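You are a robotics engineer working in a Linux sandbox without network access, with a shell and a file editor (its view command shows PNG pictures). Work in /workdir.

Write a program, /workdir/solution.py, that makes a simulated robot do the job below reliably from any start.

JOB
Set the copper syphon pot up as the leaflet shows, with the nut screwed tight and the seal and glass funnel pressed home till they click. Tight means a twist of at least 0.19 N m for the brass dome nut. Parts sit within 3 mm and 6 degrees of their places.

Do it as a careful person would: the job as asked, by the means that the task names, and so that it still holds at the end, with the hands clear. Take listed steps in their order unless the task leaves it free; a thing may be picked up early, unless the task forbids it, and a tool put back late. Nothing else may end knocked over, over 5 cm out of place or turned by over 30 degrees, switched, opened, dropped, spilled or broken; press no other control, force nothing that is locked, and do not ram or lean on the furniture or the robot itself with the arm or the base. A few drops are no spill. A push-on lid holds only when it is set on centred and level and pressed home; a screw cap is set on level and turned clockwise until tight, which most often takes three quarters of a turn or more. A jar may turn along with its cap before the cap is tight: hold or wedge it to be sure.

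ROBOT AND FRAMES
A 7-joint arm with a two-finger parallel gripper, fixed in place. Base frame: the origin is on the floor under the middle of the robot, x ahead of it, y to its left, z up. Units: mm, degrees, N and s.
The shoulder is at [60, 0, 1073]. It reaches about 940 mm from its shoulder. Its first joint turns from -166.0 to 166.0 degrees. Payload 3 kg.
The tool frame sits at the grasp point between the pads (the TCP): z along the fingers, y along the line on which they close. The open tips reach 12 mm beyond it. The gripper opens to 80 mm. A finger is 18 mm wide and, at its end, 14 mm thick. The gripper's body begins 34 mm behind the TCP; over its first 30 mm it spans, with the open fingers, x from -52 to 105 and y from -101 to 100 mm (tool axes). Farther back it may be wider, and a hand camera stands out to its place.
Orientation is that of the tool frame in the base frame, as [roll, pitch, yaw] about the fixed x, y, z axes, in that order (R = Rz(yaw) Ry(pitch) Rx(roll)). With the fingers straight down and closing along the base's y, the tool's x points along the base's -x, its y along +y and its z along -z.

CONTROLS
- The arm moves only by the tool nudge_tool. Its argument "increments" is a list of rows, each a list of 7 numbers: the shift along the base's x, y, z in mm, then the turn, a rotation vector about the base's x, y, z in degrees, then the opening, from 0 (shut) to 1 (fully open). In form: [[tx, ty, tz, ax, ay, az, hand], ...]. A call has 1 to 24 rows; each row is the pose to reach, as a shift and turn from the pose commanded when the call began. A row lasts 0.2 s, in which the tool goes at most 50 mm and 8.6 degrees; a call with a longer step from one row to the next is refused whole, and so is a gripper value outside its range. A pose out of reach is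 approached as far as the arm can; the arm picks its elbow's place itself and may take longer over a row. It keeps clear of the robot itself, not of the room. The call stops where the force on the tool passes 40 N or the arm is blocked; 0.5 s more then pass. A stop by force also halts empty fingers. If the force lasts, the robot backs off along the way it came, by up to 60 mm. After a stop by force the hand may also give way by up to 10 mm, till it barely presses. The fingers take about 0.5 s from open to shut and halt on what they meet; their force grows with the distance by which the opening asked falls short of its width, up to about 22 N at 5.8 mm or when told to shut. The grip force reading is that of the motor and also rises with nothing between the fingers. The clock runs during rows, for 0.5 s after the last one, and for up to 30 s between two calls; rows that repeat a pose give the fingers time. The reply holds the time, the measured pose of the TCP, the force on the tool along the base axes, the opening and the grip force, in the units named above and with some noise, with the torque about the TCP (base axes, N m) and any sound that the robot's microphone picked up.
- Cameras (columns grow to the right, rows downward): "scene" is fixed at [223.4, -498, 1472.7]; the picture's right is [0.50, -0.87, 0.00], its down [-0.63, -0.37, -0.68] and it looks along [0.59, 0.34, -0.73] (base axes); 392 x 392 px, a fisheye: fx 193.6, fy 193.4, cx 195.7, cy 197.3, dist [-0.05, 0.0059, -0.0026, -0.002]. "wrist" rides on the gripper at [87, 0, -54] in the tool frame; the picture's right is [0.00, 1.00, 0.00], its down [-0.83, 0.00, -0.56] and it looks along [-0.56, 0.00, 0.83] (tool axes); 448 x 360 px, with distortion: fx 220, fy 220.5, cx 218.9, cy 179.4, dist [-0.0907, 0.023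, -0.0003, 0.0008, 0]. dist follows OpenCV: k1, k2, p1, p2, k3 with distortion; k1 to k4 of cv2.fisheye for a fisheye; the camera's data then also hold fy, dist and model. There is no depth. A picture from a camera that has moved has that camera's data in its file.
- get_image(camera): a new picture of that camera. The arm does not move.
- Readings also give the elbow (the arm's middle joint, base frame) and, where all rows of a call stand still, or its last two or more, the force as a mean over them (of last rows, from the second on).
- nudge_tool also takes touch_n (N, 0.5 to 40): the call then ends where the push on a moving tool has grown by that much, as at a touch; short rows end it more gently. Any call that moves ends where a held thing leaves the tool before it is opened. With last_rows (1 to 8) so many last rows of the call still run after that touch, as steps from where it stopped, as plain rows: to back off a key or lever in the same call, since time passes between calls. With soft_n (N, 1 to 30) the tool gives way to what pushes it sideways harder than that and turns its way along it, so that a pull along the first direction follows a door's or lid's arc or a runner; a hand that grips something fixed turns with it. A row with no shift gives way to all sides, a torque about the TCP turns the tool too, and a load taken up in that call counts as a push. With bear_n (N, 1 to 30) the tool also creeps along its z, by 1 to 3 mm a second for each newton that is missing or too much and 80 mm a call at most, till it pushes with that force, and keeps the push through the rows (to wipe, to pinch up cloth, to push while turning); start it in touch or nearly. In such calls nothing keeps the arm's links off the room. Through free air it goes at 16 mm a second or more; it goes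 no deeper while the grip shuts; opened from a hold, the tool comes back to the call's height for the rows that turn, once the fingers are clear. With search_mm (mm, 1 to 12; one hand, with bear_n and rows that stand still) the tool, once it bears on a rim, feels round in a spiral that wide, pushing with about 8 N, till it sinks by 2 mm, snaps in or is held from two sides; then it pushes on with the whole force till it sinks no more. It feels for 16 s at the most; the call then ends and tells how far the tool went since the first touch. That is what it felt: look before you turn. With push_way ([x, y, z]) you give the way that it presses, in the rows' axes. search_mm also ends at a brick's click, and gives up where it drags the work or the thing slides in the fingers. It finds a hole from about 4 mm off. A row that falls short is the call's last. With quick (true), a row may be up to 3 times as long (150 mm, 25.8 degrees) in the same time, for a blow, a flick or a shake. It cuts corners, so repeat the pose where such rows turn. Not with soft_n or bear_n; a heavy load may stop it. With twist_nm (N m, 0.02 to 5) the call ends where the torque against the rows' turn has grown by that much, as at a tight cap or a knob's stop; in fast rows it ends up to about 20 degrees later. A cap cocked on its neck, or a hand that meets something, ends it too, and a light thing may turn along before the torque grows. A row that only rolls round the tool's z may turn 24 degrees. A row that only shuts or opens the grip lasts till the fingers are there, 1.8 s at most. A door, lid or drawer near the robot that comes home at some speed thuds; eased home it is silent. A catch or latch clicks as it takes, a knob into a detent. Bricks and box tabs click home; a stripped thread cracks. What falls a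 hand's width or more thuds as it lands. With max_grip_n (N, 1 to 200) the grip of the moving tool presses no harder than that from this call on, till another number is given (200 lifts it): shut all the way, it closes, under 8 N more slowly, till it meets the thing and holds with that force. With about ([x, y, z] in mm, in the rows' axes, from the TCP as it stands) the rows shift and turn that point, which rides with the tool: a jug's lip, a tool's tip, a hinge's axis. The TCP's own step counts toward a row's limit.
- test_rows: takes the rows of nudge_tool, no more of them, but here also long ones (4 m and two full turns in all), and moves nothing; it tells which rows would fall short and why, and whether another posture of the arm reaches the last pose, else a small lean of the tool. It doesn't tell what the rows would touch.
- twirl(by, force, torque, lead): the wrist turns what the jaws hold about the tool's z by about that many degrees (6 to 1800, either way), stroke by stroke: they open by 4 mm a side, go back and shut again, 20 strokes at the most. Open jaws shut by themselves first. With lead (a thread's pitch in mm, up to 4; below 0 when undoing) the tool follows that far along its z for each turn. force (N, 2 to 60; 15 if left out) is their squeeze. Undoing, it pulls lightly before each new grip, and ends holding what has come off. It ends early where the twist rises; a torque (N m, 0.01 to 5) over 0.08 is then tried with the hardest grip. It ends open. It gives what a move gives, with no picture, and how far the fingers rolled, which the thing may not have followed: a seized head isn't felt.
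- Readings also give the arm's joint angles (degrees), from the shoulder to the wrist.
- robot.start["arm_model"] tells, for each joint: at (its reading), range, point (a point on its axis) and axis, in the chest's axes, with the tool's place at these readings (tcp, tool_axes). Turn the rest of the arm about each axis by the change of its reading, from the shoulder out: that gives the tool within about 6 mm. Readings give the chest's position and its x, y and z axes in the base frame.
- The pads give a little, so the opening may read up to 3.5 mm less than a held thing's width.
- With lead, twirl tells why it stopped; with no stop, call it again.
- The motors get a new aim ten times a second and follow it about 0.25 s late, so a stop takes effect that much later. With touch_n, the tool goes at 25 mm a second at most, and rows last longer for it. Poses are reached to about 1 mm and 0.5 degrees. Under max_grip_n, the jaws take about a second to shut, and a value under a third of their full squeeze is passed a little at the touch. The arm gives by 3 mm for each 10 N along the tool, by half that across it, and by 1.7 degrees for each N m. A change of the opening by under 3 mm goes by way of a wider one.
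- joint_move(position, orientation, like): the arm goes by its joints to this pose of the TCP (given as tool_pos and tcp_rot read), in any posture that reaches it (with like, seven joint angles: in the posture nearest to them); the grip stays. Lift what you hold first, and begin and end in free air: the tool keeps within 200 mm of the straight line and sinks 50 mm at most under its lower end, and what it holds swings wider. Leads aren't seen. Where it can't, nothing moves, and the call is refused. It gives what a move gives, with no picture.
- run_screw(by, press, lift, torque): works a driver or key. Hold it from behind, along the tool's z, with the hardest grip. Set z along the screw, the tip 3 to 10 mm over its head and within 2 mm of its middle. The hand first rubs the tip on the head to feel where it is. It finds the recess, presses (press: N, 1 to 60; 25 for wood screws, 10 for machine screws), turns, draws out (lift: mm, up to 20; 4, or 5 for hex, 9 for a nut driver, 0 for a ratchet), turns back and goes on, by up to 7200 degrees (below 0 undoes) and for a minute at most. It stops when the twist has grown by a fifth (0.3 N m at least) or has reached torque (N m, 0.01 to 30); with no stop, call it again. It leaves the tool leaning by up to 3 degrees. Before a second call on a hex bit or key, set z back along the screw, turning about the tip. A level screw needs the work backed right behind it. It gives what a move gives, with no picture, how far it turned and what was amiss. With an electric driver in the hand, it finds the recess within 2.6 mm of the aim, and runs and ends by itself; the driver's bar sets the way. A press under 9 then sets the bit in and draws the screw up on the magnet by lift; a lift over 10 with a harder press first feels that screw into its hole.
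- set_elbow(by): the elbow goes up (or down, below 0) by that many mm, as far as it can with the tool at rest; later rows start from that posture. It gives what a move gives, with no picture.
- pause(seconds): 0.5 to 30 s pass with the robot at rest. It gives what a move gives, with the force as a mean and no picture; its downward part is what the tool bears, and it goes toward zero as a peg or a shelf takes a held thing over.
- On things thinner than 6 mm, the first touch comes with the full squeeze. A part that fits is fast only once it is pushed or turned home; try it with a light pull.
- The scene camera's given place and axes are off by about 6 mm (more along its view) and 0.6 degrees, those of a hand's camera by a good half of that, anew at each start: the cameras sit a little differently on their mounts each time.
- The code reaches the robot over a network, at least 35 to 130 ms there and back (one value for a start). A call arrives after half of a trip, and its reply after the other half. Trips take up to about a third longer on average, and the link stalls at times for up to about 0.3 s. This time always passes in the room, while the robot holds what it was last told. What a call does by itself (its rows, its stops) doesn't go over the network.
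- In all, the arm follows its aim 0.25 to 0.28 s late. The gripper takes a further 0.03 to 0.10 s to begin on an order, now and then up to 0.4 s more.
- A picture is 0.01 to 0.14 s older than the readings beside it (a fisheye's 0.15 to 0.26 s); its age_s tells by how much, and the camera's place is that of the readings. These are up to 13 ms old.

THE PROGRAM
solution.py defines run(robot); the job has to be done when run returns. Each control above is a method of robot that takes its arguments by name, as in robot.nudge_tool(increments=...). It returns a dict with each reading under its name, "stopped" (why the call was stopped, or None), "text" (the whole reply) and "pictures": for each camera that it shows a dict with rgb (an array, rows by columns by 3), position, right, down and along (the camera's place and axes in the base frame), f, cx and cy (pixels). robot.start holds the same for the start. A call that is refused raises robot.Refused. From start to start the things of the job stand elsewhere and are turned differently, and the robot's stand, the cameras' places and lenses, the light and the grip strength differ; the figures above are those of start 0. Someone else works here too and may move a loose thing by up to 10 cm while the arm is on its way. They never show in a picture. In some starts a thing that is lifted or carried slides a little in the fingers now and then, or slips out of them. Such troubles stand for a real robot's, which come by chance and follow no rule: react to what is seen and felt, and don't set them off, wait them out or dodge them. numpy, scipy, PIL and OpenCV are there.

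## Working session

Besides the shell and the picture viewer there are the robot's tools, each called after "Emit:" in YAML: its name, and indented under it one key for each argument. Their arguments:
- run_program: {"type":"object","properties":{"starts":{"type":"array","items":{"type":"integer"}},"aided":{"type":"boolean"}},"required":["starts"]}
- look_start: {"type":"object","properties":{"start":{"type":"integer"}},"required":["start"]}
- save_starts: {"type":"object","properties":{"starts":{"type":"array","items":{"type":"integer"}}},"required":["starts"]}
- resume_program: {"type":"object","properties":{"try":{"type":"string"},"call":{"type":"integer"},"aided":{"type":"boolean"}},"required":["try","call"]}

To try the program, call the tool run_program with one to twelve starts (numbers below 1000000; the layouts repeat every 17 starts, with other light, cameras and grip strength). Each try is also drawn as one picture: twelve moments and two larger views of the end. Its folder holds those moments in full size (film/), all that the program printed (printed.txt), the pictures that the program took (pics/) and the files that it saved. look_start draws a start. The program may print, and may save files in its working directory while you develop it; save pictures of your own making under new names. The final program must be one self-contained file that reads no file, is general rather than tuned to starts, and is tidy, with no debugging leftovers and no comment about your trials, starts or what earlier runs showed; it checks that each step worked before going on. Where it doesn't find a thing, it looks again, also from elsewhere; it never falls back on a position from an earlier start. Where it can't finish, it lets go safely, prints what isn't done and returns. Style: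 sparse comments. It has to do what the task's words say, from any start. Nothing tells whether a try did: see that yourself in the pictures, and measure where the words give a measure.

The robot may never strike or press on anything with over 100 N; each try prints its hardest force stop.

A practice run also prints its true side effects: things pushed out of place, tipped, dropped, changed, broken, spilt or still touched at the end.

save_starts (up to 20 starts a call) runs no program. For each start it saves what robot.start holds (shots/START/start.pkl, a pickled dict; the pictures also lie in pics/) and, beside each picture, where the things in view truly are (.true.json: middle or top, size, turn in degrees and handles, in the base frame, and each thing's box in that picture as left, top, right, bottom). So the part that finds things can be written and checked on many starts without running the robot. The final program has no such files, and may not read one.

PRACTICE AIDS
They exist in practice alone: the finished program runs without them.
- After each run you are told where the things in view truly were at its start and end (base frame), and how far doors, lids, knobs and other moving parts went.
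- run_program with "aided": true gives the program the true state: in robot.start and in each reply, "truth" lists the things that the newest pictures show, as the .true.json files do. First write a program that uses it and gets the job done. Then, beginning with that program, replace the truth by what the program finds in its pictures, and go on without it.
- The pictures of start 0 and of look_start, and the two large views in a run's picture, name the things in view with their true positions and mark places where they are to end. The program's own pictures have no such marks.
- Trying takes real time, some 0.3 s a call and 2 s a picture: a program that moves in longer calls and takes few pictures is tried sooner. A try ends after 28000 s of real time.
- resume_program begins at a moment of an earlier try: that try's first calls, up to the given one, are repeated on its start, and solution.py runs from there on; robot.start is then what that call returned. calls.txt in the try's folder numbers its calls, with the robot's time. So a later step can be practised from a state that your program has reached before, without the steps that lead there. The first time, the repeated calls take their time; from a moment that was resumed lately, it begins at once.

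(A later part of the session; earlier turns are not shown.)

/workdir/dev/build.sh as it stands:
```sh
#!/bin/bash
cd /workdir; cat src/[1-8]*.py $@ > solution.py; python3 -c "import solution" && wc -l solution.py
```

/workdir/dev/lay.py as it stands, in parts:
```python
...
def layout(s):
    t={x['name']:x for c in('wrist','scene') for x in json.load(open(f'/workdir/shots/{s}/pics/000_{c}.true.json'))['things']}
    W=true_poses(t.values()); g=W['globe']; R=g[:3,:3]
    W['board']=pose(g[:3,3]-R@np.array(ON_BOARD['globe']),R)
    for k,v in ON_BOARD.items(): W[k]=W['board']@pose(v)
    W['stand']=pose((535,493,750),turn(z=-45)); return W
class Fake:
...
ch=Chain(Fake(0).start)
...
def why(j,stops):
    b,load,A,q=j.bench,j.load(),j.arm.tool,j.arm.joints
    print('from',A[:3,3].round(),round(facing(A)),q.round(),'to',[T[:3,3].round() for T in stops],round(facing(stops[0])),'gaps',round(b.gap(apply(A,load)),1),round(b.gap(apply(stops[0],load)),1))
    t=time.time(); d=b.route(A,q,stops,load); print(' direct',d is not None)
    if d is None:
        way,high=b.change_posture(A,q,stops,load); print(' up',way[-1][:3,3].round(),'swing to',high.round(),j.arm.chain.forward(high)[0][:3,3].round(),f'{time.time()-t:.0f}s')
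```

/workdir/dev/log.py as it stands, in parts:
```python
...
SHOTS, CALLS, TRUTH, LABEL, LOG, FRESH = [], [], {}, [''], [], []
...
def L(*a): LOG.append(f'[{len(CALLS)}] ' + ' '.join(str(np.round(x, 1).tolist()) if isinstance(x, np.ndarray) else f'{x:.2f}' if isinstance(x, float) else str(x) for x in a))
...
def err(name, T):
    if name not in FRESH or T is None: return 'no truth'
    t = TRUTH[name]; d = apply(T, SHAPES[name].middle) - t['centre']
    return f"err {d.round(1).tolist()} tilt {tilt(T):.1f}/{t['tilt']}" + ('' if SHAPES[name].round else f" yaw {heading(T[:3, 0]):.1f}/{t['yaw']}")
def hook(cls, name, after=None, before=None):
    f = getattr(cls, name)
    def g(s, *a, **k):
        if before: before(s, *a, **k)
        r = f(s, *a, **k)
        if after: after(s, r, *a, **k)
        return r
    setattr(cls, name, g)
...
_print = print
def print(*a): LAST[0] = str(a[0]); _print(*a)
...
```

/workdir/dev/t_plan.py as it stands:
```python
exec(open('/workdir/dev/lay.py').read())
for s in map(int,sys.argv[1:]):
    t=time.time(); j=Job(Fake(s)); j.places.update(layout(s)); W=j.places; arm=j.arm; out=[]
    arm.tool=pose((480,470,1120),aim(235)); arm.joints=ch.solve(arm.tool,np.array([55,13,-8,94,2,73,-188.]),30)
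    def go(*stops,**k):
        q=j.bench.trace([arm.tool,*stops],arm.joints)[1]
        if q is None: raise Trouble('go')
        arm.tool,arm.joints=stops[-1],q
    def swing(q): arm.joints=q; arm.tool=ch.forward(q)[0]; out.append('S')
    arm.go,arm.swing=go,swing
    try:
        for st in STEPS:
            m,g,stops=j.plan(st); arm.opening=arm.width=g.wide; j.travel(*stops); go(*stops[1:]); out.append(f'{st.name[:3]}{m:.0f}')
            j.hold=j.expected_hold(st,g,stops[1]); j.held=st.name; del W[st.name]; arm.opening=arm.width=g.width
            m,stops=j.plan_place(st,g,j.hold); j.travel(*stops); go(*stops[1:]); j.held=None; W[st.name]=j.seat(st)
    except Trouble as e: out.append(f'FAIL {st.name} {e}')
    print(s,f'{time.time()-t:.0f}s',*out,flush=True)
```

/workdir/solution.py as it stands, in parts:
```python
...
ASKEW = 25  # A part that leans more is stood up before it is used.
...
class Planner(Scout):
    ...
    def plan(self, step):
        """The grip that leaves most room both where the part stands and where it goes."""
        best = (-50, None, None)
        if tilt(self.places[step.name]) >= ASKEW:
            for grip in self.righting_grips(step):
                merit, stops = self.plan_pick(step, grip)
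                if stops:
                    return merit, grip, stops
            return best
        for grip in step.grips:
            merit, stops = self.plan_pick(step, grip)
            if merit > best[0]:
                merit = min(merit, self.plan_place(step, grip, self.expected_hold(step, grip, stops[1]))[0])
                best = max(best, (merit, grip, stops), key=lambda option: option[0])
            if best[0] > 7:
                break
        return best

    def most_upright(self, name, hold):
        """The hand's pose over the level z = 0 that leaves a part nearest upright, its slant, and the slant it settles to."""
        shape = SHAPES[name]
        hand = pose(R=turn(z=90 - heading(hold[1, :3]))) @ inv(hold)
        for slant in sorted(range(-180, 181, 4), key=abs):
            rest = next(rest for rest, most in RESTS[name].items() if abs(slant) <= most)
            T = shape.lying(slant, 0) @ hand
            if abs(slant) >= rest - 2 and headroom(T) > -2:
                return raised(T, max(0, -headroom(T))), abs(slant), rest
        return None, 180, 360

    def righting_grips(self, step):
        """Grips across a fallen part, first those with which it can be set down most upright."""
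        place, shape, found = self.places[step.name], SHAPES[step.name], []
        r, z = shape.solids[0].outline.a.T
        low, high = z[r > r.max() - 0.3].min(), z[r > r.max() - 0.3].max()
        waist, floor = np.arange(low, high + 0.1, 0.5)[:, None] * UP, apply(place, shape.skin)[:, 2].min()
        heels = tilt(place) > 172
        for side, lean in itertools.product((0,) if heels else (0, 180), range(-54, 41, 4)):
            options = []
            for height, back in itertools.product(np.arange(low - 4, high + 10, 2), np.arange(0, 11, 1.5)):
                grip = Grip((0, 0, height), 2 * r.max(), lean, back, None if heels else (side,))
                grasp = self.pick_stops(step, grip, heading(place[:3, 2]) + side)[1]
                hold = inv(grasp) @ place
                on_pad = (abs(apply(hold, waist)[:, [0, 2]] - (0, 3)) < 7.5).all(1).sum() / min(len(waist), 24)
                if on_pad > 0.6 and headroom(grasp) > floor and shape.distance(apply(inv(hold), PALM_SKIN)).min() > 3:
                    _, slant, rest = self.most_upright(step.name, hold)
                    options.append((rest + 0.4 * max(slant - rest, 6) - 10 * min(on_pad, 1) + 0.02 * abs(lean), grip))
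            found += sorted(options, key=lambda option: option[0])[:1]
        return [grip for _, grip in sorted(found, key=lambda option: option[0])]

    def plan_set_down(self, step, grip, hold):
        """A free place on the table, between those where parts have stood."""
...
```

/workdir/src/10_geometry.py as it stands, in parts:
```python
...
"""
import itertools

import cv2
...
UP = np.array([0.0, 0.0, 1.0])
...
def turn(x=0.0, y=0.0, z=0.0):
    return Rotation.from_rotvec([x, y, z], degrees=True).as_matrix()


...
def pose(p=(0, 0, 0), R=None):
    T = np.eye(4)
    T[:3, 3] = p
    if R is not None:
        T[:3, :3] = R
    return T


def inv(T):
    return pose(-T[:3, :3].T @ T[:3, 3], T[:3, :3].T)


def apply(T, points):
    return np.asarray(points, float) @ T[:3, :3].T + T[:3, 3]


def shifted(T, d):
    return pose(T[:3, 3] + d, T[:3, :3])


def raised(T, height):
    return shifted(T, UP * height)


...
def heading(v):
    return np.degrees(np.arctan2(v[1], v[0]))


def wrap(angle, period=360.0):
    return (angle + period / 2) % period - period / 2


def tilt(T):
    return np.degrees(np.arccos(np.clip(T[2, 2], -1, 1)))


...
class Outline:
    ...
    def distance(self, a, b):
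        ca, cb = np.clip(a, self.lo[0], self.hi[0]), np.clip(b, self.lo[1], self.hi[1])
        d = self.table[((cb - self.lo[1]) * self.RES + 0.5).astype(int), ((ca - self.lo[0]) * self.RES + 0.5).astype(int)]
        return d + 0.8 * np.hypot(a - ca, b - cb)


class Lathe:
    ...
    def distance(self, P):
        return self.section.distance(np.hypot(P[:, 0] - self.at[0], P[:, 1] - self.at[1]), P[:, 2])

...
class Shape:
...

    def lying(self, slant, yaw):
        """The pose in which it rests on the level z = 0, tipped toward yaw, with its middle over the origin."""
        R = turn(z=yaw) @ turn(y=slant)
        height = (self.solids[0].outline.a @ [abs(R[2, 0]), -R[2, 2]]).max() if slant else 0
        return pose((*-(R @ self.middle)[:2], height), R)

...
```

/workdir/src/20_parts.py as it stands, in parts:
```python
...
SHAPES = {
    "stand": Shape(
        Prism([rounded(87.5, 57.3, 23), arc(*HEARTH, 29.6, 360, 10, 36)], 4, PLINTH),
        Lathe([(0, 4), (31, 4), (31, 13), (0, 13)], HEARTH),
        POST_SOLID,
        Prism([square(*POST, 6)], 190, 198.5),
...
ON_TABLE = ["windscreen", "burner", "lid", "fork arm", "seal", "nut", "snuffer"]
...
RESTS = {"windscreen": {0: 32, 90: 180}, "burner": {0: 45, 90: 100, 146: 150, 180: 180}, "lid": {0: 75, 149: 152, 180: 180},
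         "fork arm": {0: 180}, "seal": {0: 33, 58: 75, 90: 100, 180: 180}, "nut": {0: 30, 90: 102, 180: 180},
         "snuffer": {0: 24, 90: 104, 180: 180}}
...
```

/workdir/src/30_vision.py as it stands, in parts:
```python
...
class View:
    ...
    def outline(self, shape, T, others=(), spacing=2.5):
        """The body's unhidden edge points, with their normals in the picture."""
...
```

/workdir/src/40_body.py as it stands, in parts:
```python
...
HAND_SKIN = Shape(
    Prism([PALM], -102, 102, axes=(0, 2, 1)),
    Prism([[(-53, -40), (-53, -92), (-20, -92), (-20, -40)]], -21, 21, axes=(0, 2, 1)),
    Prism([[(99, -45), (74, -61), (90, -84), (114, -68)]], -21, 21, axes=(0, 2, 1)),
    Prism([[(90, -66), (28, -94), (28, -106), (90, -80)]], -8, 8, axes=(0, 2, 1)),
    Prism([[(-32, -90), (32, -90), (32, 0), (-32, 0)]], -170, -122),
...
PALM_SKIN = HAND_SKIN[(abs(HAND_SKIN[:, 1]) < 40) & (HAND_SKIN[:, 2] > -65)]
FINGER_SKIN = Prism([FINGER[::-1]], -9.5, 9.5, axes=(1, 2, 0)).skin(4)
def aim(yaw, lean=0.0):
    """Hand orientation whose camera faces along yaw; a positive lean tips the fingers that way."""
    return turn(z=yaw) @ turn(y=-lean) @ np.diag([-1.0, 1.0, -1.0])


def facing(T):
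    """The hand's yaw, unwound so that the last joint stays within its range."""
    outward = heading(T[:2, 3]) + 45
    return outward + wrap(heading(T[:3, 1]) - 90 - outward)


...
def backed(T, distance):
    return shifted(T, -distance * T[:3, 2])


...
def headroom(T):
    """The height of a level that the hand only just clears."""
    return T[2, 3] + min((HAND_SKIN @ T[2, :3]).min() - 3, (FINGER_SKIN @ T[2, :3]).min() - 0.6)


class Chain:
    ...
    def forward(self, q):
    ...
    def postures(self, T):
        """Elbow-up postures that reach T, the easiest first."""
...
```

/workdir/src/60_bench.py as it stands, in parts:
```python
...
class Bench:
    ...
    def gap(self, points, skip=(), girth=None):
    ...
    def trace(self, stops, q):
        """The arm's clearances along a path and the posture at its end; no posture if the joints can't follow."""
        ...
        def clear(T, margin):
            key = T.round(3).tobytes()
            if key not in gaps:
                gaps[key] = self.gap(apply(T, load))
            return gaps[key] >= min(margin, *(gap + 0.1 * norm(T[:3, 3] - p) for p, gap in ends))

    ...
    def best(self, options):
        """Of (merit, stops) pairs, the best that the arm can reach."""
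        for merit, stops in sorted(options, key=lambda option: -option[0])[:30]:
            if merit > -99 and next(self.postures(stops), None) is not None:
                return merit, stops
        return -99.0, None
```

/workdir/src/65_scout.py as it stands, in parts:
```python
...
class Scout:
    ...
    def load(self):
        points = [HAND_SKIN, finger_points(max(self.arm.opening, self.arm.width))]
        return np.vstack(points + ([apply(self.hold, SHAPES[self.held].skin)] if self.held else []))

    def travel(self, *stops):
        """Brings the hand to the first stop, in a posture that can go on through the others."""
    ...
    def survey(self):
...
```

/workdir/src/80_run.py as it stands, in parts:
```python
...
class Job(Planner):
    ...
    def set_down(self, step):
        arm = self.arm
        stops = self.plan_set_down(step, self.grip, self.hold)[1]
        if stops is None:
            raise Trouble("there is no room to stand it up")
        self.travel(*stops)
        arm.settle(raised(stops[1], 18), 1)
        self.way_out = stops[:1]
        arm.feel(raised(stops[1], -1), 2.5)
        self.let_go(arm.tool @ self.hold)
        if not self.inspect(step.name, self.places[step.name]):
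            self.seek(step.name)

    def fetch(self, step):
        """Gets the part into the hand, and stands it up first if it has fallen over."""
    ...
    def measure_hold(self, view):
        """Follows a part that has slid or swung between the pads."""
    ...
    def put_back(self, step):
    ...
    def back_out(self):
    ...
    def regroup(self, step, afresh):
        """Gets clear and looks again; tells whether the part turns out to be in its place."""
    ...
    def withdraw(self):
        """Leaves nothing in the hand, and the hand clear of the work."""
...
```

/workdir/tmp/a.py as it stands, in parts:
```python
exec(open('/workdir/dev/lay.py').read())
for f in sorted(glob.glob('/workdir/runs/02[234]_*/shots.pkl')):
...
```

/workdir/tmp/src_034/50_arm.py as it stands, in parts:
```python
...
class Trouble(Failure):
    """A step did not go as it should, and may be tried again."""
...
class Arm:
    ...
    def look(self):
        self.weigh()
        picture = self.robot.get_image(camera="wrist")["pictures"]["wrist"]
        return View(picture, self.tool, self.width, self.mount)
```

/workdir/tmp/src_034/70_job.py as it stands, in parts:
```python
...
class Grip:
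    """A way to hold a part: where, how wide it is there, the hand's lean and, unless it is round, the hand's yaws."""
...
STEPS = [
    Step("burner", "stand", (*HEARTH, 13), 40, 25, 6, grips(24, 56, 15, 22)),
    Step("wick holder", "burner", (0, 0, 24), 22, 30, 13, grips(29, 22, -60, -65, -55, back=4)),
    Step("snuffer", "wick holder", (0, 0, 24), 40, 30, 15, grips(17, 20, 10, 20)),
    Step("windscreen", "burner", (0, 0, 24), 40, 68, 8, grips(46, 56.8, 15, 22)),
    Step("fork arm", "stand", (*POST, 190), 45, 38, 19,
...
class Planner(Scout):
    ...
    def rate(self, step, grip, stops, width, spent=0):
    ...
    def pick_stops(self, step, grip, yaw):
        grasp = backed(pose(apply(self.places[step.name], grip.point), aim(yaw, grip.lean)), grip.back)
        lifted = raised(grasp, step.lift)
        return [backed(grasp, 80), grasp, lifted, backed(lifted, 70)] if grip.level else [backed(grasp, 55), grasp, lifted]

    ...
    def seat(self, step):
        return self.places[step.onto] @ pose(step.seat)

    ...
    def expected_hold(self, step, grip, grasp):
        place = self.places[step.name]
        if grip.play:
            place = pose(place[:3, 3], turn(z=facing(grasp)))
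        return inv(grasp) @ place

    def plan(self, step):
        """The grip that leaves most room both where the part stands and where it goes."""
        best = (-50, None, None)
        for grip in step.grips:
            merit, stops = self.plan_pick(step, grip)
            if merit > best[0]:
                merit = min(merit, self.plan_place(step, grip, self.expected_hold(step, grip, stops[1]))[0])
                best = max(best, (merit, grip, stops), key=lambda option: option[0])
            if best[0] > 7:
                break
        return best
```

```bash
cd /workdir; cat > dev/ed.py <<'E'
def edit(p,*pairs):
    s=open(p).read()
    for a,b in pairs:
        assert s.count(a)==1,(p,a,s.count(a))
        s=s.replace(a,b)
    open(p,'w').write(s)
def between(p,a,b,new):
    s=open(p).read(); i=s.index(a); j=s.index(b,i) if b else len(s)
    open(p,'w').write(s[:i]+new+s[j:])
E
python3 - <<'E'
exec(open('dev/ed.py').read())
edit('src/10_geometry.py',('import itertools\n','import functools\nimport itertools\n'),('    def lying(self','    @functools.lru_cache(None)\n    def lying(self'))
edit('src/40_body.py',('''"""The height of a level that the hand only just clears."""
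    return T[2, 3] + min((HAND_SKIN @ T[2, :3]).min() - 3, (FINGER_SKIN @ T[2, :3]).min() - 0.6)''','''"""The height of a level that the hand and wrist only just clear."""
    return T[2, 3] + min((HAND_SKIN @ T[2, :3]).min() - 3, (FINGER_SKIN @ T[2, :3]).min() - 0.6, -207 * T[2, 2] - 130)'''))
edit('src/70_job.py',('np.arange(low - 4, high + 10, 2), np.arange(0, 11, 1.5))','np.arange(low - 10, high + 10, 2), np.arange(0, 11, 2))'),
('''                if stops:
''','''                if stops and self.plan_set_down(step, grip, inv(stops[1]) @ self.places[step.name])[1]:
'''))
E
cat > dev/t_turn.py <<'E'
exec(open('/workdir/dev/lay.py').read())
rng=np.random.default_rng(int(sys.argv[1]))
for trial in range(int(sys.argv[2])):
    s=rng.integers(17); j=Job(Fake(s)); W=j.places; W.update(layout(s)); j.homes=[W[n][:3,3] for n in ON_TABLE]; arm=j.arm; out=[]
    n=rng.choice(sys.argv[3:] or ['burner','snuffer','snuffer','windscreen','nut','nut','seal','lid']); st=next(x for x in STEPS if x.name==n)
    for x in STEPS[:STEPS.index(st)]: W[x.name]=j.seat(x)
    slant=int(rng.choice(list(RESTS[n])[1:])); h=int(rng.integers(360)); home=W[n][:3,3]
    for _ in range(100):
        W[n]=shifted(SHAPES[n].lying(slant,h),home+np.r_[rng.normal(0,30,2),0])
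        if j.bench.gap(apply(raised(W[n],5),SHAPES[n].skin),[n])>4: break
    arm.tool=pose((480,470,1220),aim(45)); arm.joints=ch.postures(arm.tool)[0]
    def go(*stops,**k):
        q=j.bench.trace([arm.tool,*stops],arm.joints)[1]
        if q is None: raise Trouble('go')
        arm.tool,arm.joints=stops[-1],q
    def swing(q): arm.joints=q; arm.tool=ch.forward(q)[0]; out.append('S')
    arm.go,arm.swing=go,swing; t=time.time()
    out.append(f'{n} {slant} at {W[n][:2,3].round()} h{wrap(h-heading(home)):.0f}:')
    try:
        for k in range(5):
            m,g,stops=j.plan(st)
            if stops is None: raise Trouble('no plan')
            if tilt(W[n])<ASKEW: out.append(f'OK{m:.0f}'); break
            arm.opening=arm.width=g.wide; j.travel(*stops); go(*stops[1:])
            j.hold=j.expected_hold(st,g,stops[1]); j.held=n; del W[n]; arm.opening=arm.width=g.width
            m2,stops=j.plan_set_down(st,g,j.hold); j.travel(*stops); go(*stops[1:]); j.held=None
            T=stops[1]@j.hold; _,sl,rest=j.most_upright(n,j.hold); W[n]=shifted(SHAPES[n].lying(rest,heading(T[:3,2])),(*apply(T,SHAPES[n].middle)[:2],750))
            out.append(f'[{g.yaws} l{g.lean} m{m:.0f}/{m2:.0f} ->{sl}/{rest}]')
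    except Trouble as e: out.append(f'FAIL {e}')
    print(s,f'{time.time()-t:.0f}s',*out,flush=True)
E
(timeout 560 python3 dev/t_turn.py 1 14 > tmp/a.txt &  timeout 560 python3 dev/t_turn.py 2 14 > tmp/b.txt; wait); cat tmp/a.txt tmp/b.txt
```

```text
8 73s nut 180 at [420. 506.] h-71: S [None l30 m9/-2 ->100/90] S [(0,) l-2 m16/14 ->88/90] S [(180,) l30 m9/2 ->12/0] OK18
4 38s snuffer 180 at [407. 475.] h105: [None l-54 m1/-1 ->96/90] [(0,) l22 m-1/10 ->88/90] S [(180,) l14 m1/1 ->24/0] OK9
10 50s nut 90 at [424. 430.] h-35: [(0,) l-2 m17/14 ->88/90] S S [(180,) l30 m9/2 ->12/0] OK18
13 10s snuffer 90 at [460. 374.] h-113: [(180,) l30 m5/1 ->8/0] OK17
16 12s snuffer 90 at [427. 400.] h102: S [(180,) l30 m5/2 ->8/0] OK17
0 14s seal 58 at [371. 335.] h58: S [(180,) l-2 m16/2 ->4/0] OK18
4 57s nut 180 at [460. 411.] h57: S S [None l30 m8/-2 ->100/90] S [(0,) l-46 m4/3 ->12/0] OK18
4 58s burner 146 at [650. 416.] h-168: [(0,) l-22 m4/-3 ->88/90] S S [(180,) l30 m-0/-1 ->4/0] OK16
12 41s nut 180 at [434. 466.] h118: S S [None l30 m8/-2 ->100/90] [(180,) l30 m1/2 ->12/0] OK18
13 12s seal 58 at [533. 298.] h-178: [(180,) l-2 m18/2 ->4/0] OK18
9 69s nut 180 at [474. 408.] h141: S S [None l30 m8/-2 ->100/90] [(0,) l-2 m3/14 ->88/90] S [(180,) l30 m9/2 ->12/0] OK18
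9 11s seal 58 at [596. 278.] h-142: [(180,) l-2 m17/2 ->4/0] OK18
9 15s seal 90 at [606. 254.] h41: S [(180,) l30 m13/2 ->4/0] OK18
11 73s seal 180 at [553. 298.] h-72: [None l-2 m18/18 ->180/180] [None l-2 m18/18 ->180/180] [None l-2 m18/18 ->180/180] [None l-2 m18/18 ->180/180] [None l-2 m18/18 ->180/180]
14 4s snuffer 90 at [469. 438.] h65: FAIL no plan
9 14s snuffer 90 at [520. 325.] h-158: [(180,) l30 m6/3 ->8/0] OK17
12 21s windscreen 90 at [723. 288.] h-137: [(180,) l18 m17/17 ->4/0] OK17
11 99s lid 180 at [746. 363.] h-76: S [None l-2 m16/17 ->148/149] S S [(180,) l34 m8/6 ->52/0] OK18
11 35s snuffer 90 at [519. 381.] h172: S S [(180,) l30 m6/1 ->8/0] OK17
8 6s lid 149 at [803. 342.] h-61: FAIL no plan
15 16s nut 90 at [459. 447.] h125: [(180,) l22 m5/2 ->16/0] OK18
1 51s nut 180 at [430. 427.] h134: S S [None l30 m9/-2 ->100/90] S [(0,) l-42 m-1/3 ->16/0] OK18
14 41s nut 180 at [396. 377.] h-120: S S [None l30 m8/-1 ->100/90] [(180,) l26 m-0/2 ->16/0] OK18
10 19s windscreen 90 at [729. 242.] h-59: [(180,) l18 m14/16 ->4/0] OK17
7 21s windscreen 90 at [665. 242.] h12: [(180,) l18 m14/16 ->4/0] OK17
11 18s burner 90 at [657. 396.] h61: [(180,) l2 m16/1 ->28/0] OK16
1 198s nut 90 at [462. 410.] h51: S S [(180,) l-2 m-0/18 ->88/90] S S [(180,) l30 m9/2 ->12/0] OK18
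```

```bash
cd /workdir; python3 - <<'E'
exec(open('/workdir/dev/lay.py').read())
j=Job(Fake(0)); W=layout(0); j.places.update(W); j.homes=[W[n][:3,3] for n in ON_TABLE]
st=STEPS[7]; n='seal'; place=j.places[n]=shifted(SHAPES[n].lying(180,130),W[n][:3,3]); shape=SHAPES[n]
waist=np.arange(11,20.2,.5)[:,None]*UP
for lean in (-50,-46,26,30):
  for h in (1,3,5,7,9,11):
    for back in (0,2,4,6,8):
        g=Grip((0,0,h),41,lean,back); grasp=j.pick_stops(st,g,0)[1]; hold=inv(grasp)@place
        on=(abs(apply(hold, waist)[:, [0, 2]] - (0, 3)) < 7.5).all(1).sum()/len(waist)
        if 0<headroom(grasp)-750<3 and on>.1: print(lean,h,back,round(on,2),round(headroom(grasp)-750,1),round(shape.distance(apply(inv(hold), PALM_SKIN)).min()),j.most_upright(n,hold)[1:])
E
```

```text
-50 3 2 0.21 0.5 23 (96, 90)
-50 3 4 0.21 1.8 25 (96, 90)
-50 5 6 0.16 1.1 26 (96, 90)
-46 3 0 0.26 1.3 23 (100, 90)
-46 3 2 0.26 2.7 25 (100, 90)
-46 5 2 0.47 0.7 23 (100, 90)
-46 5 4 0.37 2.1 25 (100, 90)
-46 7 4 0.58 0.1 24 (100, 90)
-46 7 6 0.26 1.5 25 (96, 90)
-46 9 8 0.21 0.9 26 (96, 90)
26 3 0 0.42 1.5 24 (100, 90)
26 5 2 0.37 1.3 24 (100, 90)
26 7 4 0.37 1.1 24 (100, 90)
26 7 6 0.16 2.9 26 (96, 90)
26 9 6 0.37 0.9 25 (96, 90)
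26 9 8 0.11 2.7 26 (96, 90)
26 11 8 0.32 0.7 25 (96, 90)
30 3 0 0.47 1.4 24 (96, 90)
30 5 2 0.42 1.1 24 (96, 90)
30 5 4 0.21 2.8 26 (96, 90)
30 7 4 0.42 0.8 24 (96, 90)
30 7 6 0.16 2.6 26 (96, 90)
30 9 6 0.37 0.6 25 (96, 90)
30 9 8 0.11 2.3 27 (92, 90)
30 11 8 0.32 0.3 25 (92, 90)
```

```bash
cd /workdir; python3 - <<'E'
exec(open('dev/ed.py').read())
p='src/70_job.py'
between(p,'    def most_upright',None,'''    def most_upright(self, name, place, hold):
        """How a fallen part is best laid down on the level z = 0: the hand's pose, the part's slant, and what that settles to."""
        shape, now = SHAPES[name], min(RESTS[name], key=lambda rest: abs(rest - tilt(place)))
        hand = pose(R=turn(z=90 - heading(hold[1, :3]))) @ inv(hold)
        for slant in sorted(range(-180, 181, 4), key=abs) if abs(hold[1, 2]) < 0.3 else ():
            rest = next(rest for rest, most in RESTS[name].items() if abs(slant) <= most)
            T = shape.lying(slant, 0) @ hand
            if rest <= min(now, abs(slant) + 2) and headroom(T) > -2:
                return raised(T, max(0, -headroom(T))), abs(slant), rest
        foot = (*apply(place, shape.middle)[:2], apply(place, shape.skin)[:, 2].min())
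        return shifted(place, -np.array(foot)) @ inv(hold), now, now

    def righting_grips(self, step):
        """Grips on a fallen part, first those with which it can be set down most upright, last those that only move it."""
        place, shape, found = self.places[step.name], SHAPES[step.name], []
        r, z = shape.solids[0].outline.a.T
        low, high = z[r > r.max() - 0.3].min(), z[r > r.max() - 0.3].max()
        waist, floor = np.arange(low, high + 0.1, 0.5)[:, None] * UP, apply(place, shape.skin)[:, 2].min()
        head_down = tilt(place) > 172
        for side, lean in itertools.product((0,) if head_down else (0, 180), range(-54, 41, 4)):
            options = []
            for height, back in itertools.product(np.arange(low - 10, high + 10, 2), range(0, 11, 2)):
                grip = Grip((0, 0, height), 2 * r.max(), lean, back, None if head_down else (side,))
                grasp = self.pick_stops(step, grip, heading(place[:3, 2]) + side)[1]
                hold = inv(grasp) @ place
                on_pad = (abs(apply(hold, waist)[:, [0, 2]] - (0, 3)) < 7.5).all(1).sum() / min(len(waist), 24)
                if on_pad > 0.4 and headroom(grasp) > floor and shape.distance(apply(inv(hold), PALM_SKIN)).min() > 3:
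                    _, slant, rest = self.most_upright(step.name, place, hold)
                    options.append((rest + 0.4 * max(slant - rest, 6) - 10 * min(on_pad, 1) + 0.02 * abs(lean), grip))
            found += sorted(options, key=lambda option: option[0])[:1]
        by_the_ends = [Grip(shape.middle, shape.hi[2], lean, 4, (90, -90)) for lean in (0, 20) if abs(tilt(place) - 90) < 10]
        return [grip for _, grip in sorted(found, key=lambda option: option[0])] + by_the_ends

    def plan_set_down(self, step, grip, place, hold):
        """A free place on the table, between those where parts have stood."""
        home, _, rest = self.most_upright(step.name, place, hold)
        options, skin = [], apply(home @ hold, SHAPES[step.name].skin)
        spots = [(a + b) / 2 for a, b in itertools.combinations_with_replacement(self.homes, 2)]
        spots.sort(key=lambda spot: -sum(self.bench.gap(spot + points, [step.name]) for points in (skin + 14 * UP, 60 * UP[None])))
        for spot, spin in itertools.product(spots[:10], range(0, 360, 20)):
            T = pose(spot, turn(z=spin))
            if self.bench.gap(apply(raised(T, 14), skin), [step.name]) > 12:
                stops = [raised(T @ home, 45), T @ home, backed(T @ home, 55)]
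                away = abs(wrap(heading((T @ home @ hold)[:3, 2]) - heading(-spot)))  # The next grip comes from its top.
                options.append((self.rate(step, grip, stops, grip.width + 8, 3 * away * (rest > 0)), stops))
        return self.bench.best(options)
''')
edit(p,('''        best = (-50, None, None)
        if tilt(self.places[step.name]) >= ASKEW:''','''        best, place = (-50, None, None), self.places[step.name]
        if tilt(place) >= ASKEW:'''),
('self.plan_set_down(step, grip, inv(stops[1]) @ self.places[step.name])[1]','self.plan_set_down(step, grip, place, inv(stops[1]) @ place)[1]'))
edit('src/80_run.py',('self.plan_set_down(step, self.grip, self.hold)','self.plan_set_down(step, self.grip, self.origin, self.hold)'))
edit('dev/t_turn.py',('j.held=n; del W[n]','j.held=n; O=W.pop(n)'),('plan_set_down(st,g,j.hold)','plan_set_down(st,g,O,j.hold)'),('most_upright(n,j.hold)','most_upright(n,O,j.hold)'))
E
cat > dev/drop.py <<'E'

# ---- harness: drop each loose part and recover it
def _run(robot):
    job = Job(robot); arm = job.arm
    job.survey()
    rng = np.random.default_rng(int(abs(job.places['nut'][0, 3]) * 1000) % 9999)
    names = list(rng.permutation(['snuffer', 'nut', 'seal', 'windscreen', 'burner', 'lid', 'fork arm', 'snuffer', 'nut']))[:DROPS]
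    def state(n): t = TRUTH.get(n, {}); return f"{t.get('centre')} tilt {t.get('tilt')}"
    for n in names:
        step = next(s for s in STEPS if s.name == n)
        try:
            job.fetch(step)
            here = arm.tool; stand = job.places['stand'][:3, 3]
            share, height, lean = rng.choice([0, 0, 0.3, 0.55]), rng.choice([10, 40, 80]), rng.choice([0, -25, -45])
            T = pose(here[:3, 3] + share * (stand - here[:3, 3]) * [1, 1, 0] + UP * height, aim(facing(here), job.grip.lean + lean))
            for _ in range(8):
                if job.bench.gap(apply(T, job.load())) < 15: T = raised(T, 20)
            try: job.travel(T)
            except Trouble: pass
            LABEL[0] = n + ' DROP'
            arm.holding = False; arm.grip(80)
            job.regroup(step, False)
            msg = f'{n}: dropped ({share}, {height}, {lean}) -> {state(n)}; found tilt {tilt(job.places[n]):.0f} {err(n, job.places[n])}'
            L('##', msg); _print(msg)
            job.fetch(step)
            job.measure_hold(arm.look())
            msg = f"   held {err(n, arm.tool @ job.hold)}"; L('##', msg); _print(msg)
            job.origin = shifted(SHAPES[n].lying(0, heading(job.origin[:3, 0])), (*job.homes[ON_TABLE.index(n)][:2], 750)) if n != 'fork arm' else pose(job.homes[ON_TABLE.index(n)], FORK0[0])
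            if job.bench.gap(apply(raised(job.origin, 12), SHAPES[n].skin)) < 10: job.origin = (lambda st: st[1] @ job.hold)(job.plan_set_down(step, job.grip, job.origin, job.hold)[1])
            job.put_back(step)
        except Failure as f:
            msg = f'{n}: FAILED {f} {state(n)}'; L('##', msg); _print(msg)
            try: job.withdraw() if not job.held else (job.back_out(), job.held and job.put_back(step))
            except Failure: return
DROPS = 5
FORK0 = []
hook(Scout, 'survey', lambda s, r: FORK0.append(s.places['fork arm'][:3, :3].copy()))
E
dev/build.sh dev/log.py dev/drop.py; (timeout 400 python3 dev/t_turn.py 3 4 seal > tmp/a.txt &  timeout 400 python3 dev/t_plan.py 0 3 7 11 > tmp/b.txt; wait); cat tmp/a.txt tmp/b.txt
```

```text
1755 solution.py
13 18s seal 58 at [537. 297.] h33: S [(180,) l-2 m15/2 ->4/0] OK18
4 14s seal 58 at [502. 291.] h-2: [(180,) l-2 m14/2 ->4/0] OK18
4 14s seal 58 at [619. 371.] h-147: [(180,) l-2 m15/2 ->4/0] OK18
12 62s seal 180 at [518. 304.] h154: S S [None l30 m7/-1 ->96/90] [(0,) l10 m2/-2 ->64/58] [(180,) l-22 m5/2 ->24/0] OK18
0 75s bur16 wic8 S S snu17 win17 for18 nut17 glo14 sea18 fun18 fil15 lid18 sti9
3 84s bur16 wic10 S S snu17 win17 for18 nut18 glo18 sea18 fun17 fil15 lid18 sti9
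7 81s bur16 S wic10 S S snu17 win17 for18 nut18 glo18 sea17 fun18 fil15 lid17 sti12
11 85s bur16 wic9 S S snu17 win17 for18 nut18 glo17 sea18 fun18 fil15 S lid18 sti10
```

Emit:
run_program:
  starts: [46,47,48,49]
  aided: true

```text
start 46: the program ran to its end; ended at 770 s after 277 calls; force stops 0; side effects: none; picture: runs/035_start46/film.png
truly, at the start (base frame, mm): copper spirit burner middle [638.0, 379.0, 769.0], turned -44.0 degrees; white wick holder middle [393.0, 687.0, 775.0], turned -40.0 degrees; steel snuffer middle [398.0, 413.0, 761.0], turned -39.0 degrees; steel windscreen middle [698.0, 267.0, 777.0], turned -71.0 degrees; copper fork arm middle [314.0, 582.0, 754.0], turned -46.0 degrees; collared glass globe middle [463.0, 656.0, 818.0], turned -40.0 degrees; white cloth filter middle [337.0, 742.0, 803.0], turned -40.0 degrees; copper syphon lid middle [753.0, 370.0, 764.0], turned -41.0 degrees; round handled stirrer middle [459.0, 722.0, 823.0], turned -40.0 degrees; brass dome nut middle [429.0, 463.0, 761.0], turned -64.0 degrees; red rubber seal middle [526.0, 324.0, 760.0], turned -68.0 degrees; small glass funnel middle [407.0, 745.0, 877.0], turned -40.0 degrees; walnut syphon stand middle [535.0, 493.0, 854.0], turned -45.0 degrees; beech drying board middle [425.0, 704.0, 810.0], turned -40.0 degrees
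truly, at the end (base frame, mm): copper spirit burner middle [637.0, 379.0, 769.0], turned -44.0 degrees; white wick holder middle [393.0, 687.0, 775.0], turned -40.0 degrees; steel snuffer middle [395.0, 389.0, 761.0], turned -21.0 degrees; steel windscreen middle [698.0, 267.0, 777.0], turned 99.0 degrees; copper fork arm middle [314.0, 582.0, 754.0], turned -46.0 degrees; collared glass globe middle [463.0, 656.0, 818.0], turned -40.0 degrees; white cloth filter middle [337.0, 742.0, 803.0], turned -40.0 degrees; copper syphon lid middle [753.0, 370.0, 764.0], turned -41.0 degrees; round handled stirrer middle [459.0, 722.0, 823.0], turned -40.0 degrees; brass dome nut middle [366.0, 410.0, 762.0], turned -81.0 degrees; red rubber seal middle [526.0, 322.0, 760.0], turned 83.0 degrees; small glass funnel middle [407.0, 745.0, 877.0], turned -40.0 degrees; walnut syphon stand middle [535.0, 493.0, 854.0], turned -45.0 degrees; leaflet middle [877.0, 495.0, 883.0], turned -49.0 degrees; beech drying board middle [425.0, 704.0, 810.0], turned -40.0 degrees
snuffer: FAILED there is no room to take hold [398.0, 413.0, 761.0] tilt 0
nut: FAILED it is not found [366.0, 410.0, 762.0] tilt 71
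nut: FAILED it is not found [366.0, 410.0, 762.0] tilt 71
windscreen: dropped (0.3, 10, 0) -> [678.0, 216.0, 777.0] tilt 180; found tilt 0 err [0.2, -0.2, 0.0] tilt 0.0/180
   held err [0.1, 0.3, -0.2] tilt 0.6/179
seal: dropped (0.3, 40, -45) -> [521.0, 370.0, 767.0] tilt 57; found tilt 58 err [-0.3, -0.4, 0.9] tilt 58.4/57
   held err [0.3, 0.8, -0.9] tilt 0.7/1

start 47: the program ran to its end; ended at 712 s after 230 calls; force stops 0; side effects: vac lamp on the floor; vac seal on the floor; picture: runs/035_start47/film.png
truly, at the start (base frame, mm): copper spirit burner middle [644.0, 412.0, 769.0], turned -47.0 degrees; white wick holder middle [333.0, 699.0, 775.0], turned -44.0 degrees; steel snuffer middle [477.0, 345.0, 761.0], turned -63.0 degrees; steel windscreen middle [630.0, 281.0, 777.0], turned -72.0 degrees; copper fork arm middle [319.0, 592.0, 754.0], turned -37.0 degrees; collared glass globe middle [401.0, 663.0, 818.0], turned -44.0 degrees; white cloth filter middle [280.0, 757.0, 803.0], turned -44.0 degrees; copper syphon lid middle [739.0, 377.0, 764.0], turned -45.0 degrees; round handled stirrer middle [401.0, 730.0, 823.0], turned -44.0 degrees; brass dome nut middle [436.0, 430.0, 761.0], turned -64.0 degrees; red rubber seal middle [528.0, 322.0, 760.0], turned -38.0 degrees; small glass funnel middle [351.0, 756.0, 877.0], turned -44.0 degrees; walnut syphon stand middle [535.0, 493.0, 854.0], turned -45.0 degrees; beech drying board middle [366.0, 714.0, 810.0], turned -44.0 degrees
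truly, at the end (base frame, mm): white wick holder middle [333.0, 699.0, 775.0], turned -44.0 degrees; steel snuffer middle [477.0, 345.0, 761.0], turned -63.0 degrees; steel windscreen middle [700.0, 320.0, 778.0], turned -163.0 degrees; copper fork arm middle [319.0, 592.0, 754.0], turned -36.0 degrees; collared glass globe middle [401.0, 663.0, 818.0], turned -44.0 degrees; white cloth filter middle [280.0, 757.0, 803.0], turned -44.0 degrees; copper syphon lid middle [739.0, 377.0, 764.0], turned -45.0 degrees; round handled stirrer middle [401.0, 730.0, 823.0], turned -44.0 degrees; brass dome nut middle [436.0, 430.0, 761.0], turned -64.0 degrees; small glass funnel middle [351.0, 756.0, 877.0], turned -44.0 degrees; walnut syphon stand middle [535.0, 493.0, 854.0], turned -45.0 degrees
snuffer: FAILED there is no room to take hold [477.0, 345.0, 761.0] tilt 0
fork arm: dropped (0.3, 40, -45) -> [322.0, 595.0, 754.0] tilt 0; found tilt 0 err [-0.1, -0.1, 0.5] tilt 0.0/0 yaw -35.7/-36.0
   held err [1.1, 0.5, -0.1] tilt 0.1/0 yaw -36.2/-36.0
windscreen: FAILED it is not found [565.0, 322.0, 786.0] tilt 25
seal: FAILED it is not found [1381.0, 604.0, 10.0] tilt 0
burner: FAILED it is not found [3102.0, -87.0, 19.0] tilt 180

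start 48: the program ran to its end; ended at 451 s after 207 calls; force stops 0; side effects: none; picture: runs/035_start48/film.png
truly, at the start (base frame, mm): copper spirit burner middle [648.0, 410.0, 769.0], turned -43.0 degrees; steel windscreen middle [642.0, 259.0, 777.0], turned -67.0 degrees; copper fork arm middle [332.0, 534.0, 754.0], turned -57.0 degrees; collared glass globe middle [431.0, 623.0, 818.0], turned -46.0 degrees; white cloth filter middle [314.0, 720.0, 803.0], turned -46.0 degrees; copper syphon lid middle [768.0, 354.0, 764.0], turned -27.0 degrees; round handled stirrer middle [434.0, 689.0, 823.0], turned -46.0 degrees; brass dome nut middle [430.0, 390.0, 761.0], turned -80.0 degrees; red rubber seal middle [494.0, 349.0, 760.0], turned -47.0 degrees; small glass funnel middle [385.0, 717.0, 877.0], turned -46.0 degrees
truly, at the end (base frame, mm): copper spirit burner middle [648.0, 410.0, 769.0], turned -43.0 degrees; steel snuffer middle [475.0, 426.0, 761.0], turned -60.0 degrees; steel windscreen middle [642.0, 259.0, 777.0], turned -67.0 degrees; copper fork arm middle [332.0, 534.0, 754.0], turned -56.0 degrees; collared glass globe middle [431.0, 623.0, 818.0], turned -46.0 degrees; white cloth filter middle [314.0, 720.0, 803.0], turned -46.0 degrees; copper syphon lid middle [768.0, 354.0, 764.0], turned -27.0 degrees; round handled stirrer middle [434.0, 689.0, 823.0], turned -46.0 degrees; brass dome nut middle [431.0, 392.0, 761.0], turned 75.0 degrees; red rubber seal middle [493.0, 349.0, 760.0], turned -48.0 degrees; small glass funnel middle [385.0, 717.0, 877.0], turned -46.0 degrees; walnut syphon stand middle [535.0, 493.0, 854.0], turned -45.0 degrees; beech drying board middle [398.0, 674.0, 810.0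], turned -46.0 degrees; leaflet middle [857.0, 520.0, 883.0], turned -45.0 degrees
fork arm: dropped (0.3, 10, -45) -> [368.0, 514.0, 754.0] tilt 0; found tilt 0 err [0.3, 0.1, 0.5] tilt 0.0/0 yaw -48.0/-48.0
   held err [0.7, 0.2, 0.2] tilt 0.1/0 yaw -48.6/-48.0
snuffer: FAILED there is no room to take hold [475.0, 426.0, 761.0] tilt 0
snuffer: FAILED there is no room to take hold [475.0, 426.0, 761.0] tilt 0
nut: dropped (0.0, 40, -25) -> [475.0, 368.0, 762.0] tilt 73; found tilt 73 err [0.1, -0.4, -0.1] tilt 72.5/73
   held err [-0.1, -0.3, 0.3] tilt 0.0/0
nut: FAILED it slipped out of the fingers [431.0, 392.0, 761.0] tilt 0
seal: dropped (0.0, 40, -45) -> [478.0, 330.0, 760.0] tilt 0; found tilt 0 err [-0.1, -0.1, 0.0] tilt 0.0/0
   held err [0.4, 0.4, 0.2] tilt 0.6/0

start 49: the program ran to its end; ended at 642 s after 293 calls; force stops 0; side effects: none; picture: runs/035_start49/film.png
truly, at the start (base frame, mm): copper spirit burner middle [638.0, 388.0, 769.0], turned -46.0 degrees; white wick holder middle [368.0, 719.0, 775.0], turned -30.0 degrees; steel snuffer middle [472.0, 361.0, 761.0], turned -77.0 degrees; steel windscreen middle [687.0, 272.0, 777.0], turned -16.0 degrees; copper fork arm middle [323.0, 590.0, 754.0], turned -42.0 degrees; collared glass globe middle [443.0, 700.0, 818.0], turned -30.0 degrees; white cloth filter middle [304.0, 763.0, 803.0], turned -30.0 degrees; copper syphon lid middle [757.0, 388.0, 764.0], turned -48.0 degrees; round handled stirrer middle [427.0, 765.0, 823.0], turned -30.0 degrees; brass dome nut middle [423.0, 445.0, 761.0], turned -82.0 degrees; red rubber seal middle [541.0, 315.0, 760.0], turned -55.0 degrees; small glass funnel middle [373.0, 778.0, 877.0], turned -30.0 degrees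; walnut syphon stand middle [535.0, 493.0, 854.0], turned -45.0 degrees; beech drying board middle [397.0, 741.0, 810.0], turned -30.0 degrees
truly, at the end (base frame, mm): copper spirit burner middle [638.0, 388.0, 769.0], turned 46.0 degrees; white wick holder middle [368.0, 719.0, 775.0], turned -30.0 degrees; steel snuffer middle [472.0, 361.0, 761.0], turned -77.0 degrees; steel windscreen middle [687.0, 273.0, 777.0], turned -18.0 degrees; copper fork arm middle [322.0, 590.0, 754.0], turned -42.0 degrees; collared glass globe middle [443.0, 700.0, 818.0], turned -30.0 degrees; white cloth filter middle [304.0, 763.0, 803.0], turned -30.0 degrees; copper syphon lid middle [757.0, 388.0, 764.0], turned -48.0 degrees; brass dome nut middle [424.0, 444.0, 761.0], turned -81.0 degrees; red rubber seal middle [529.0, 310.0, 760.0], turned -64.0 degrees; small glass funnel middle [373.0, 778.0, 877.0], turned -30.0 degrees; walnut syphon stand middle [535.0, 493.0, 854.0], turned -45.0 degrees; leaflet middle [878.0, 486.0, 883.0], turned -46.0 degrees; beech drying board middle [397.0, 741.0, 810.0], turned -30.0 degrees
snuffer: FAILED there is no room to take hold [472.0, 361.0, 761.0] tilt 0
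nut: dropped (0.0, 10, 0) -> [424.0, 445.0, 761.0] tilt 0; found tilt 0 err [-0.3, -0.3, 0.0] tilt 0.0/0
   held err [0.3, 0.6, -0.9] tilt 0.6/1
fork arm: dropped (0.3, 80, 0) -> [389.0, 561.0, 754.0] tilt 0; found tilt 0 err [-0.0, -0.4, 0.5] tilt 0.0/0 yaw -43.9/-44.0
   held err [0.4, -0.4, -0.2] tilt 0.0/0 yaw -44.1/-44.0
windscreen: dropped (0.3, 40, -45) -> [588.0, 313.0, 777.0] tilt 0; found tilt 0 err [0.2, 0.4, 0.0] tilt 0.0/0
   held err [0.8, -0.3, 0.7] tilt 0.0/0
burner: dropped (0.3, 10, -45) -> [580.0, 289.0, 769.0] tilt 180; found tilt 180 err [0.3, 0.1, 0.1] tilt 180.0/180
   held err [0.5, 0.2, 0.7] tilt 17.0/17
```

```bash
cd /workdir && ls && wc -l src/* && ls runs | tail -20 && cat dev/build.sh
```

```text
__pycache__
dev
pics
runs
shots
solution.py
src
start0
tmp
  256 src/10_geometry.py
   57 src/20_parts.py
  181 src/30_vision.py
   54 src/35_calibration.py
  115 src/40_body.py
  113 src/50_arm.py
  136 src/60_bench.py
  223 src/65_scout.py
  161 src/70_job.py
  344 src/80_run.py
 1640 total
030_start17
031_start17
032_start32
033_start17
034_start34
034_start35
034_start36
034_start37
034_start38
034_start39
034_start40
034_start41
034_start42
034_start43
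034_start44
034_start45
035_start46
035_start47
035_start48
035_start49
#!/bin/bash
cd /workdir; cat src/[1-8]*.py $@ > solution.py; python3 -c "import solution" && wc -l solution.py
```

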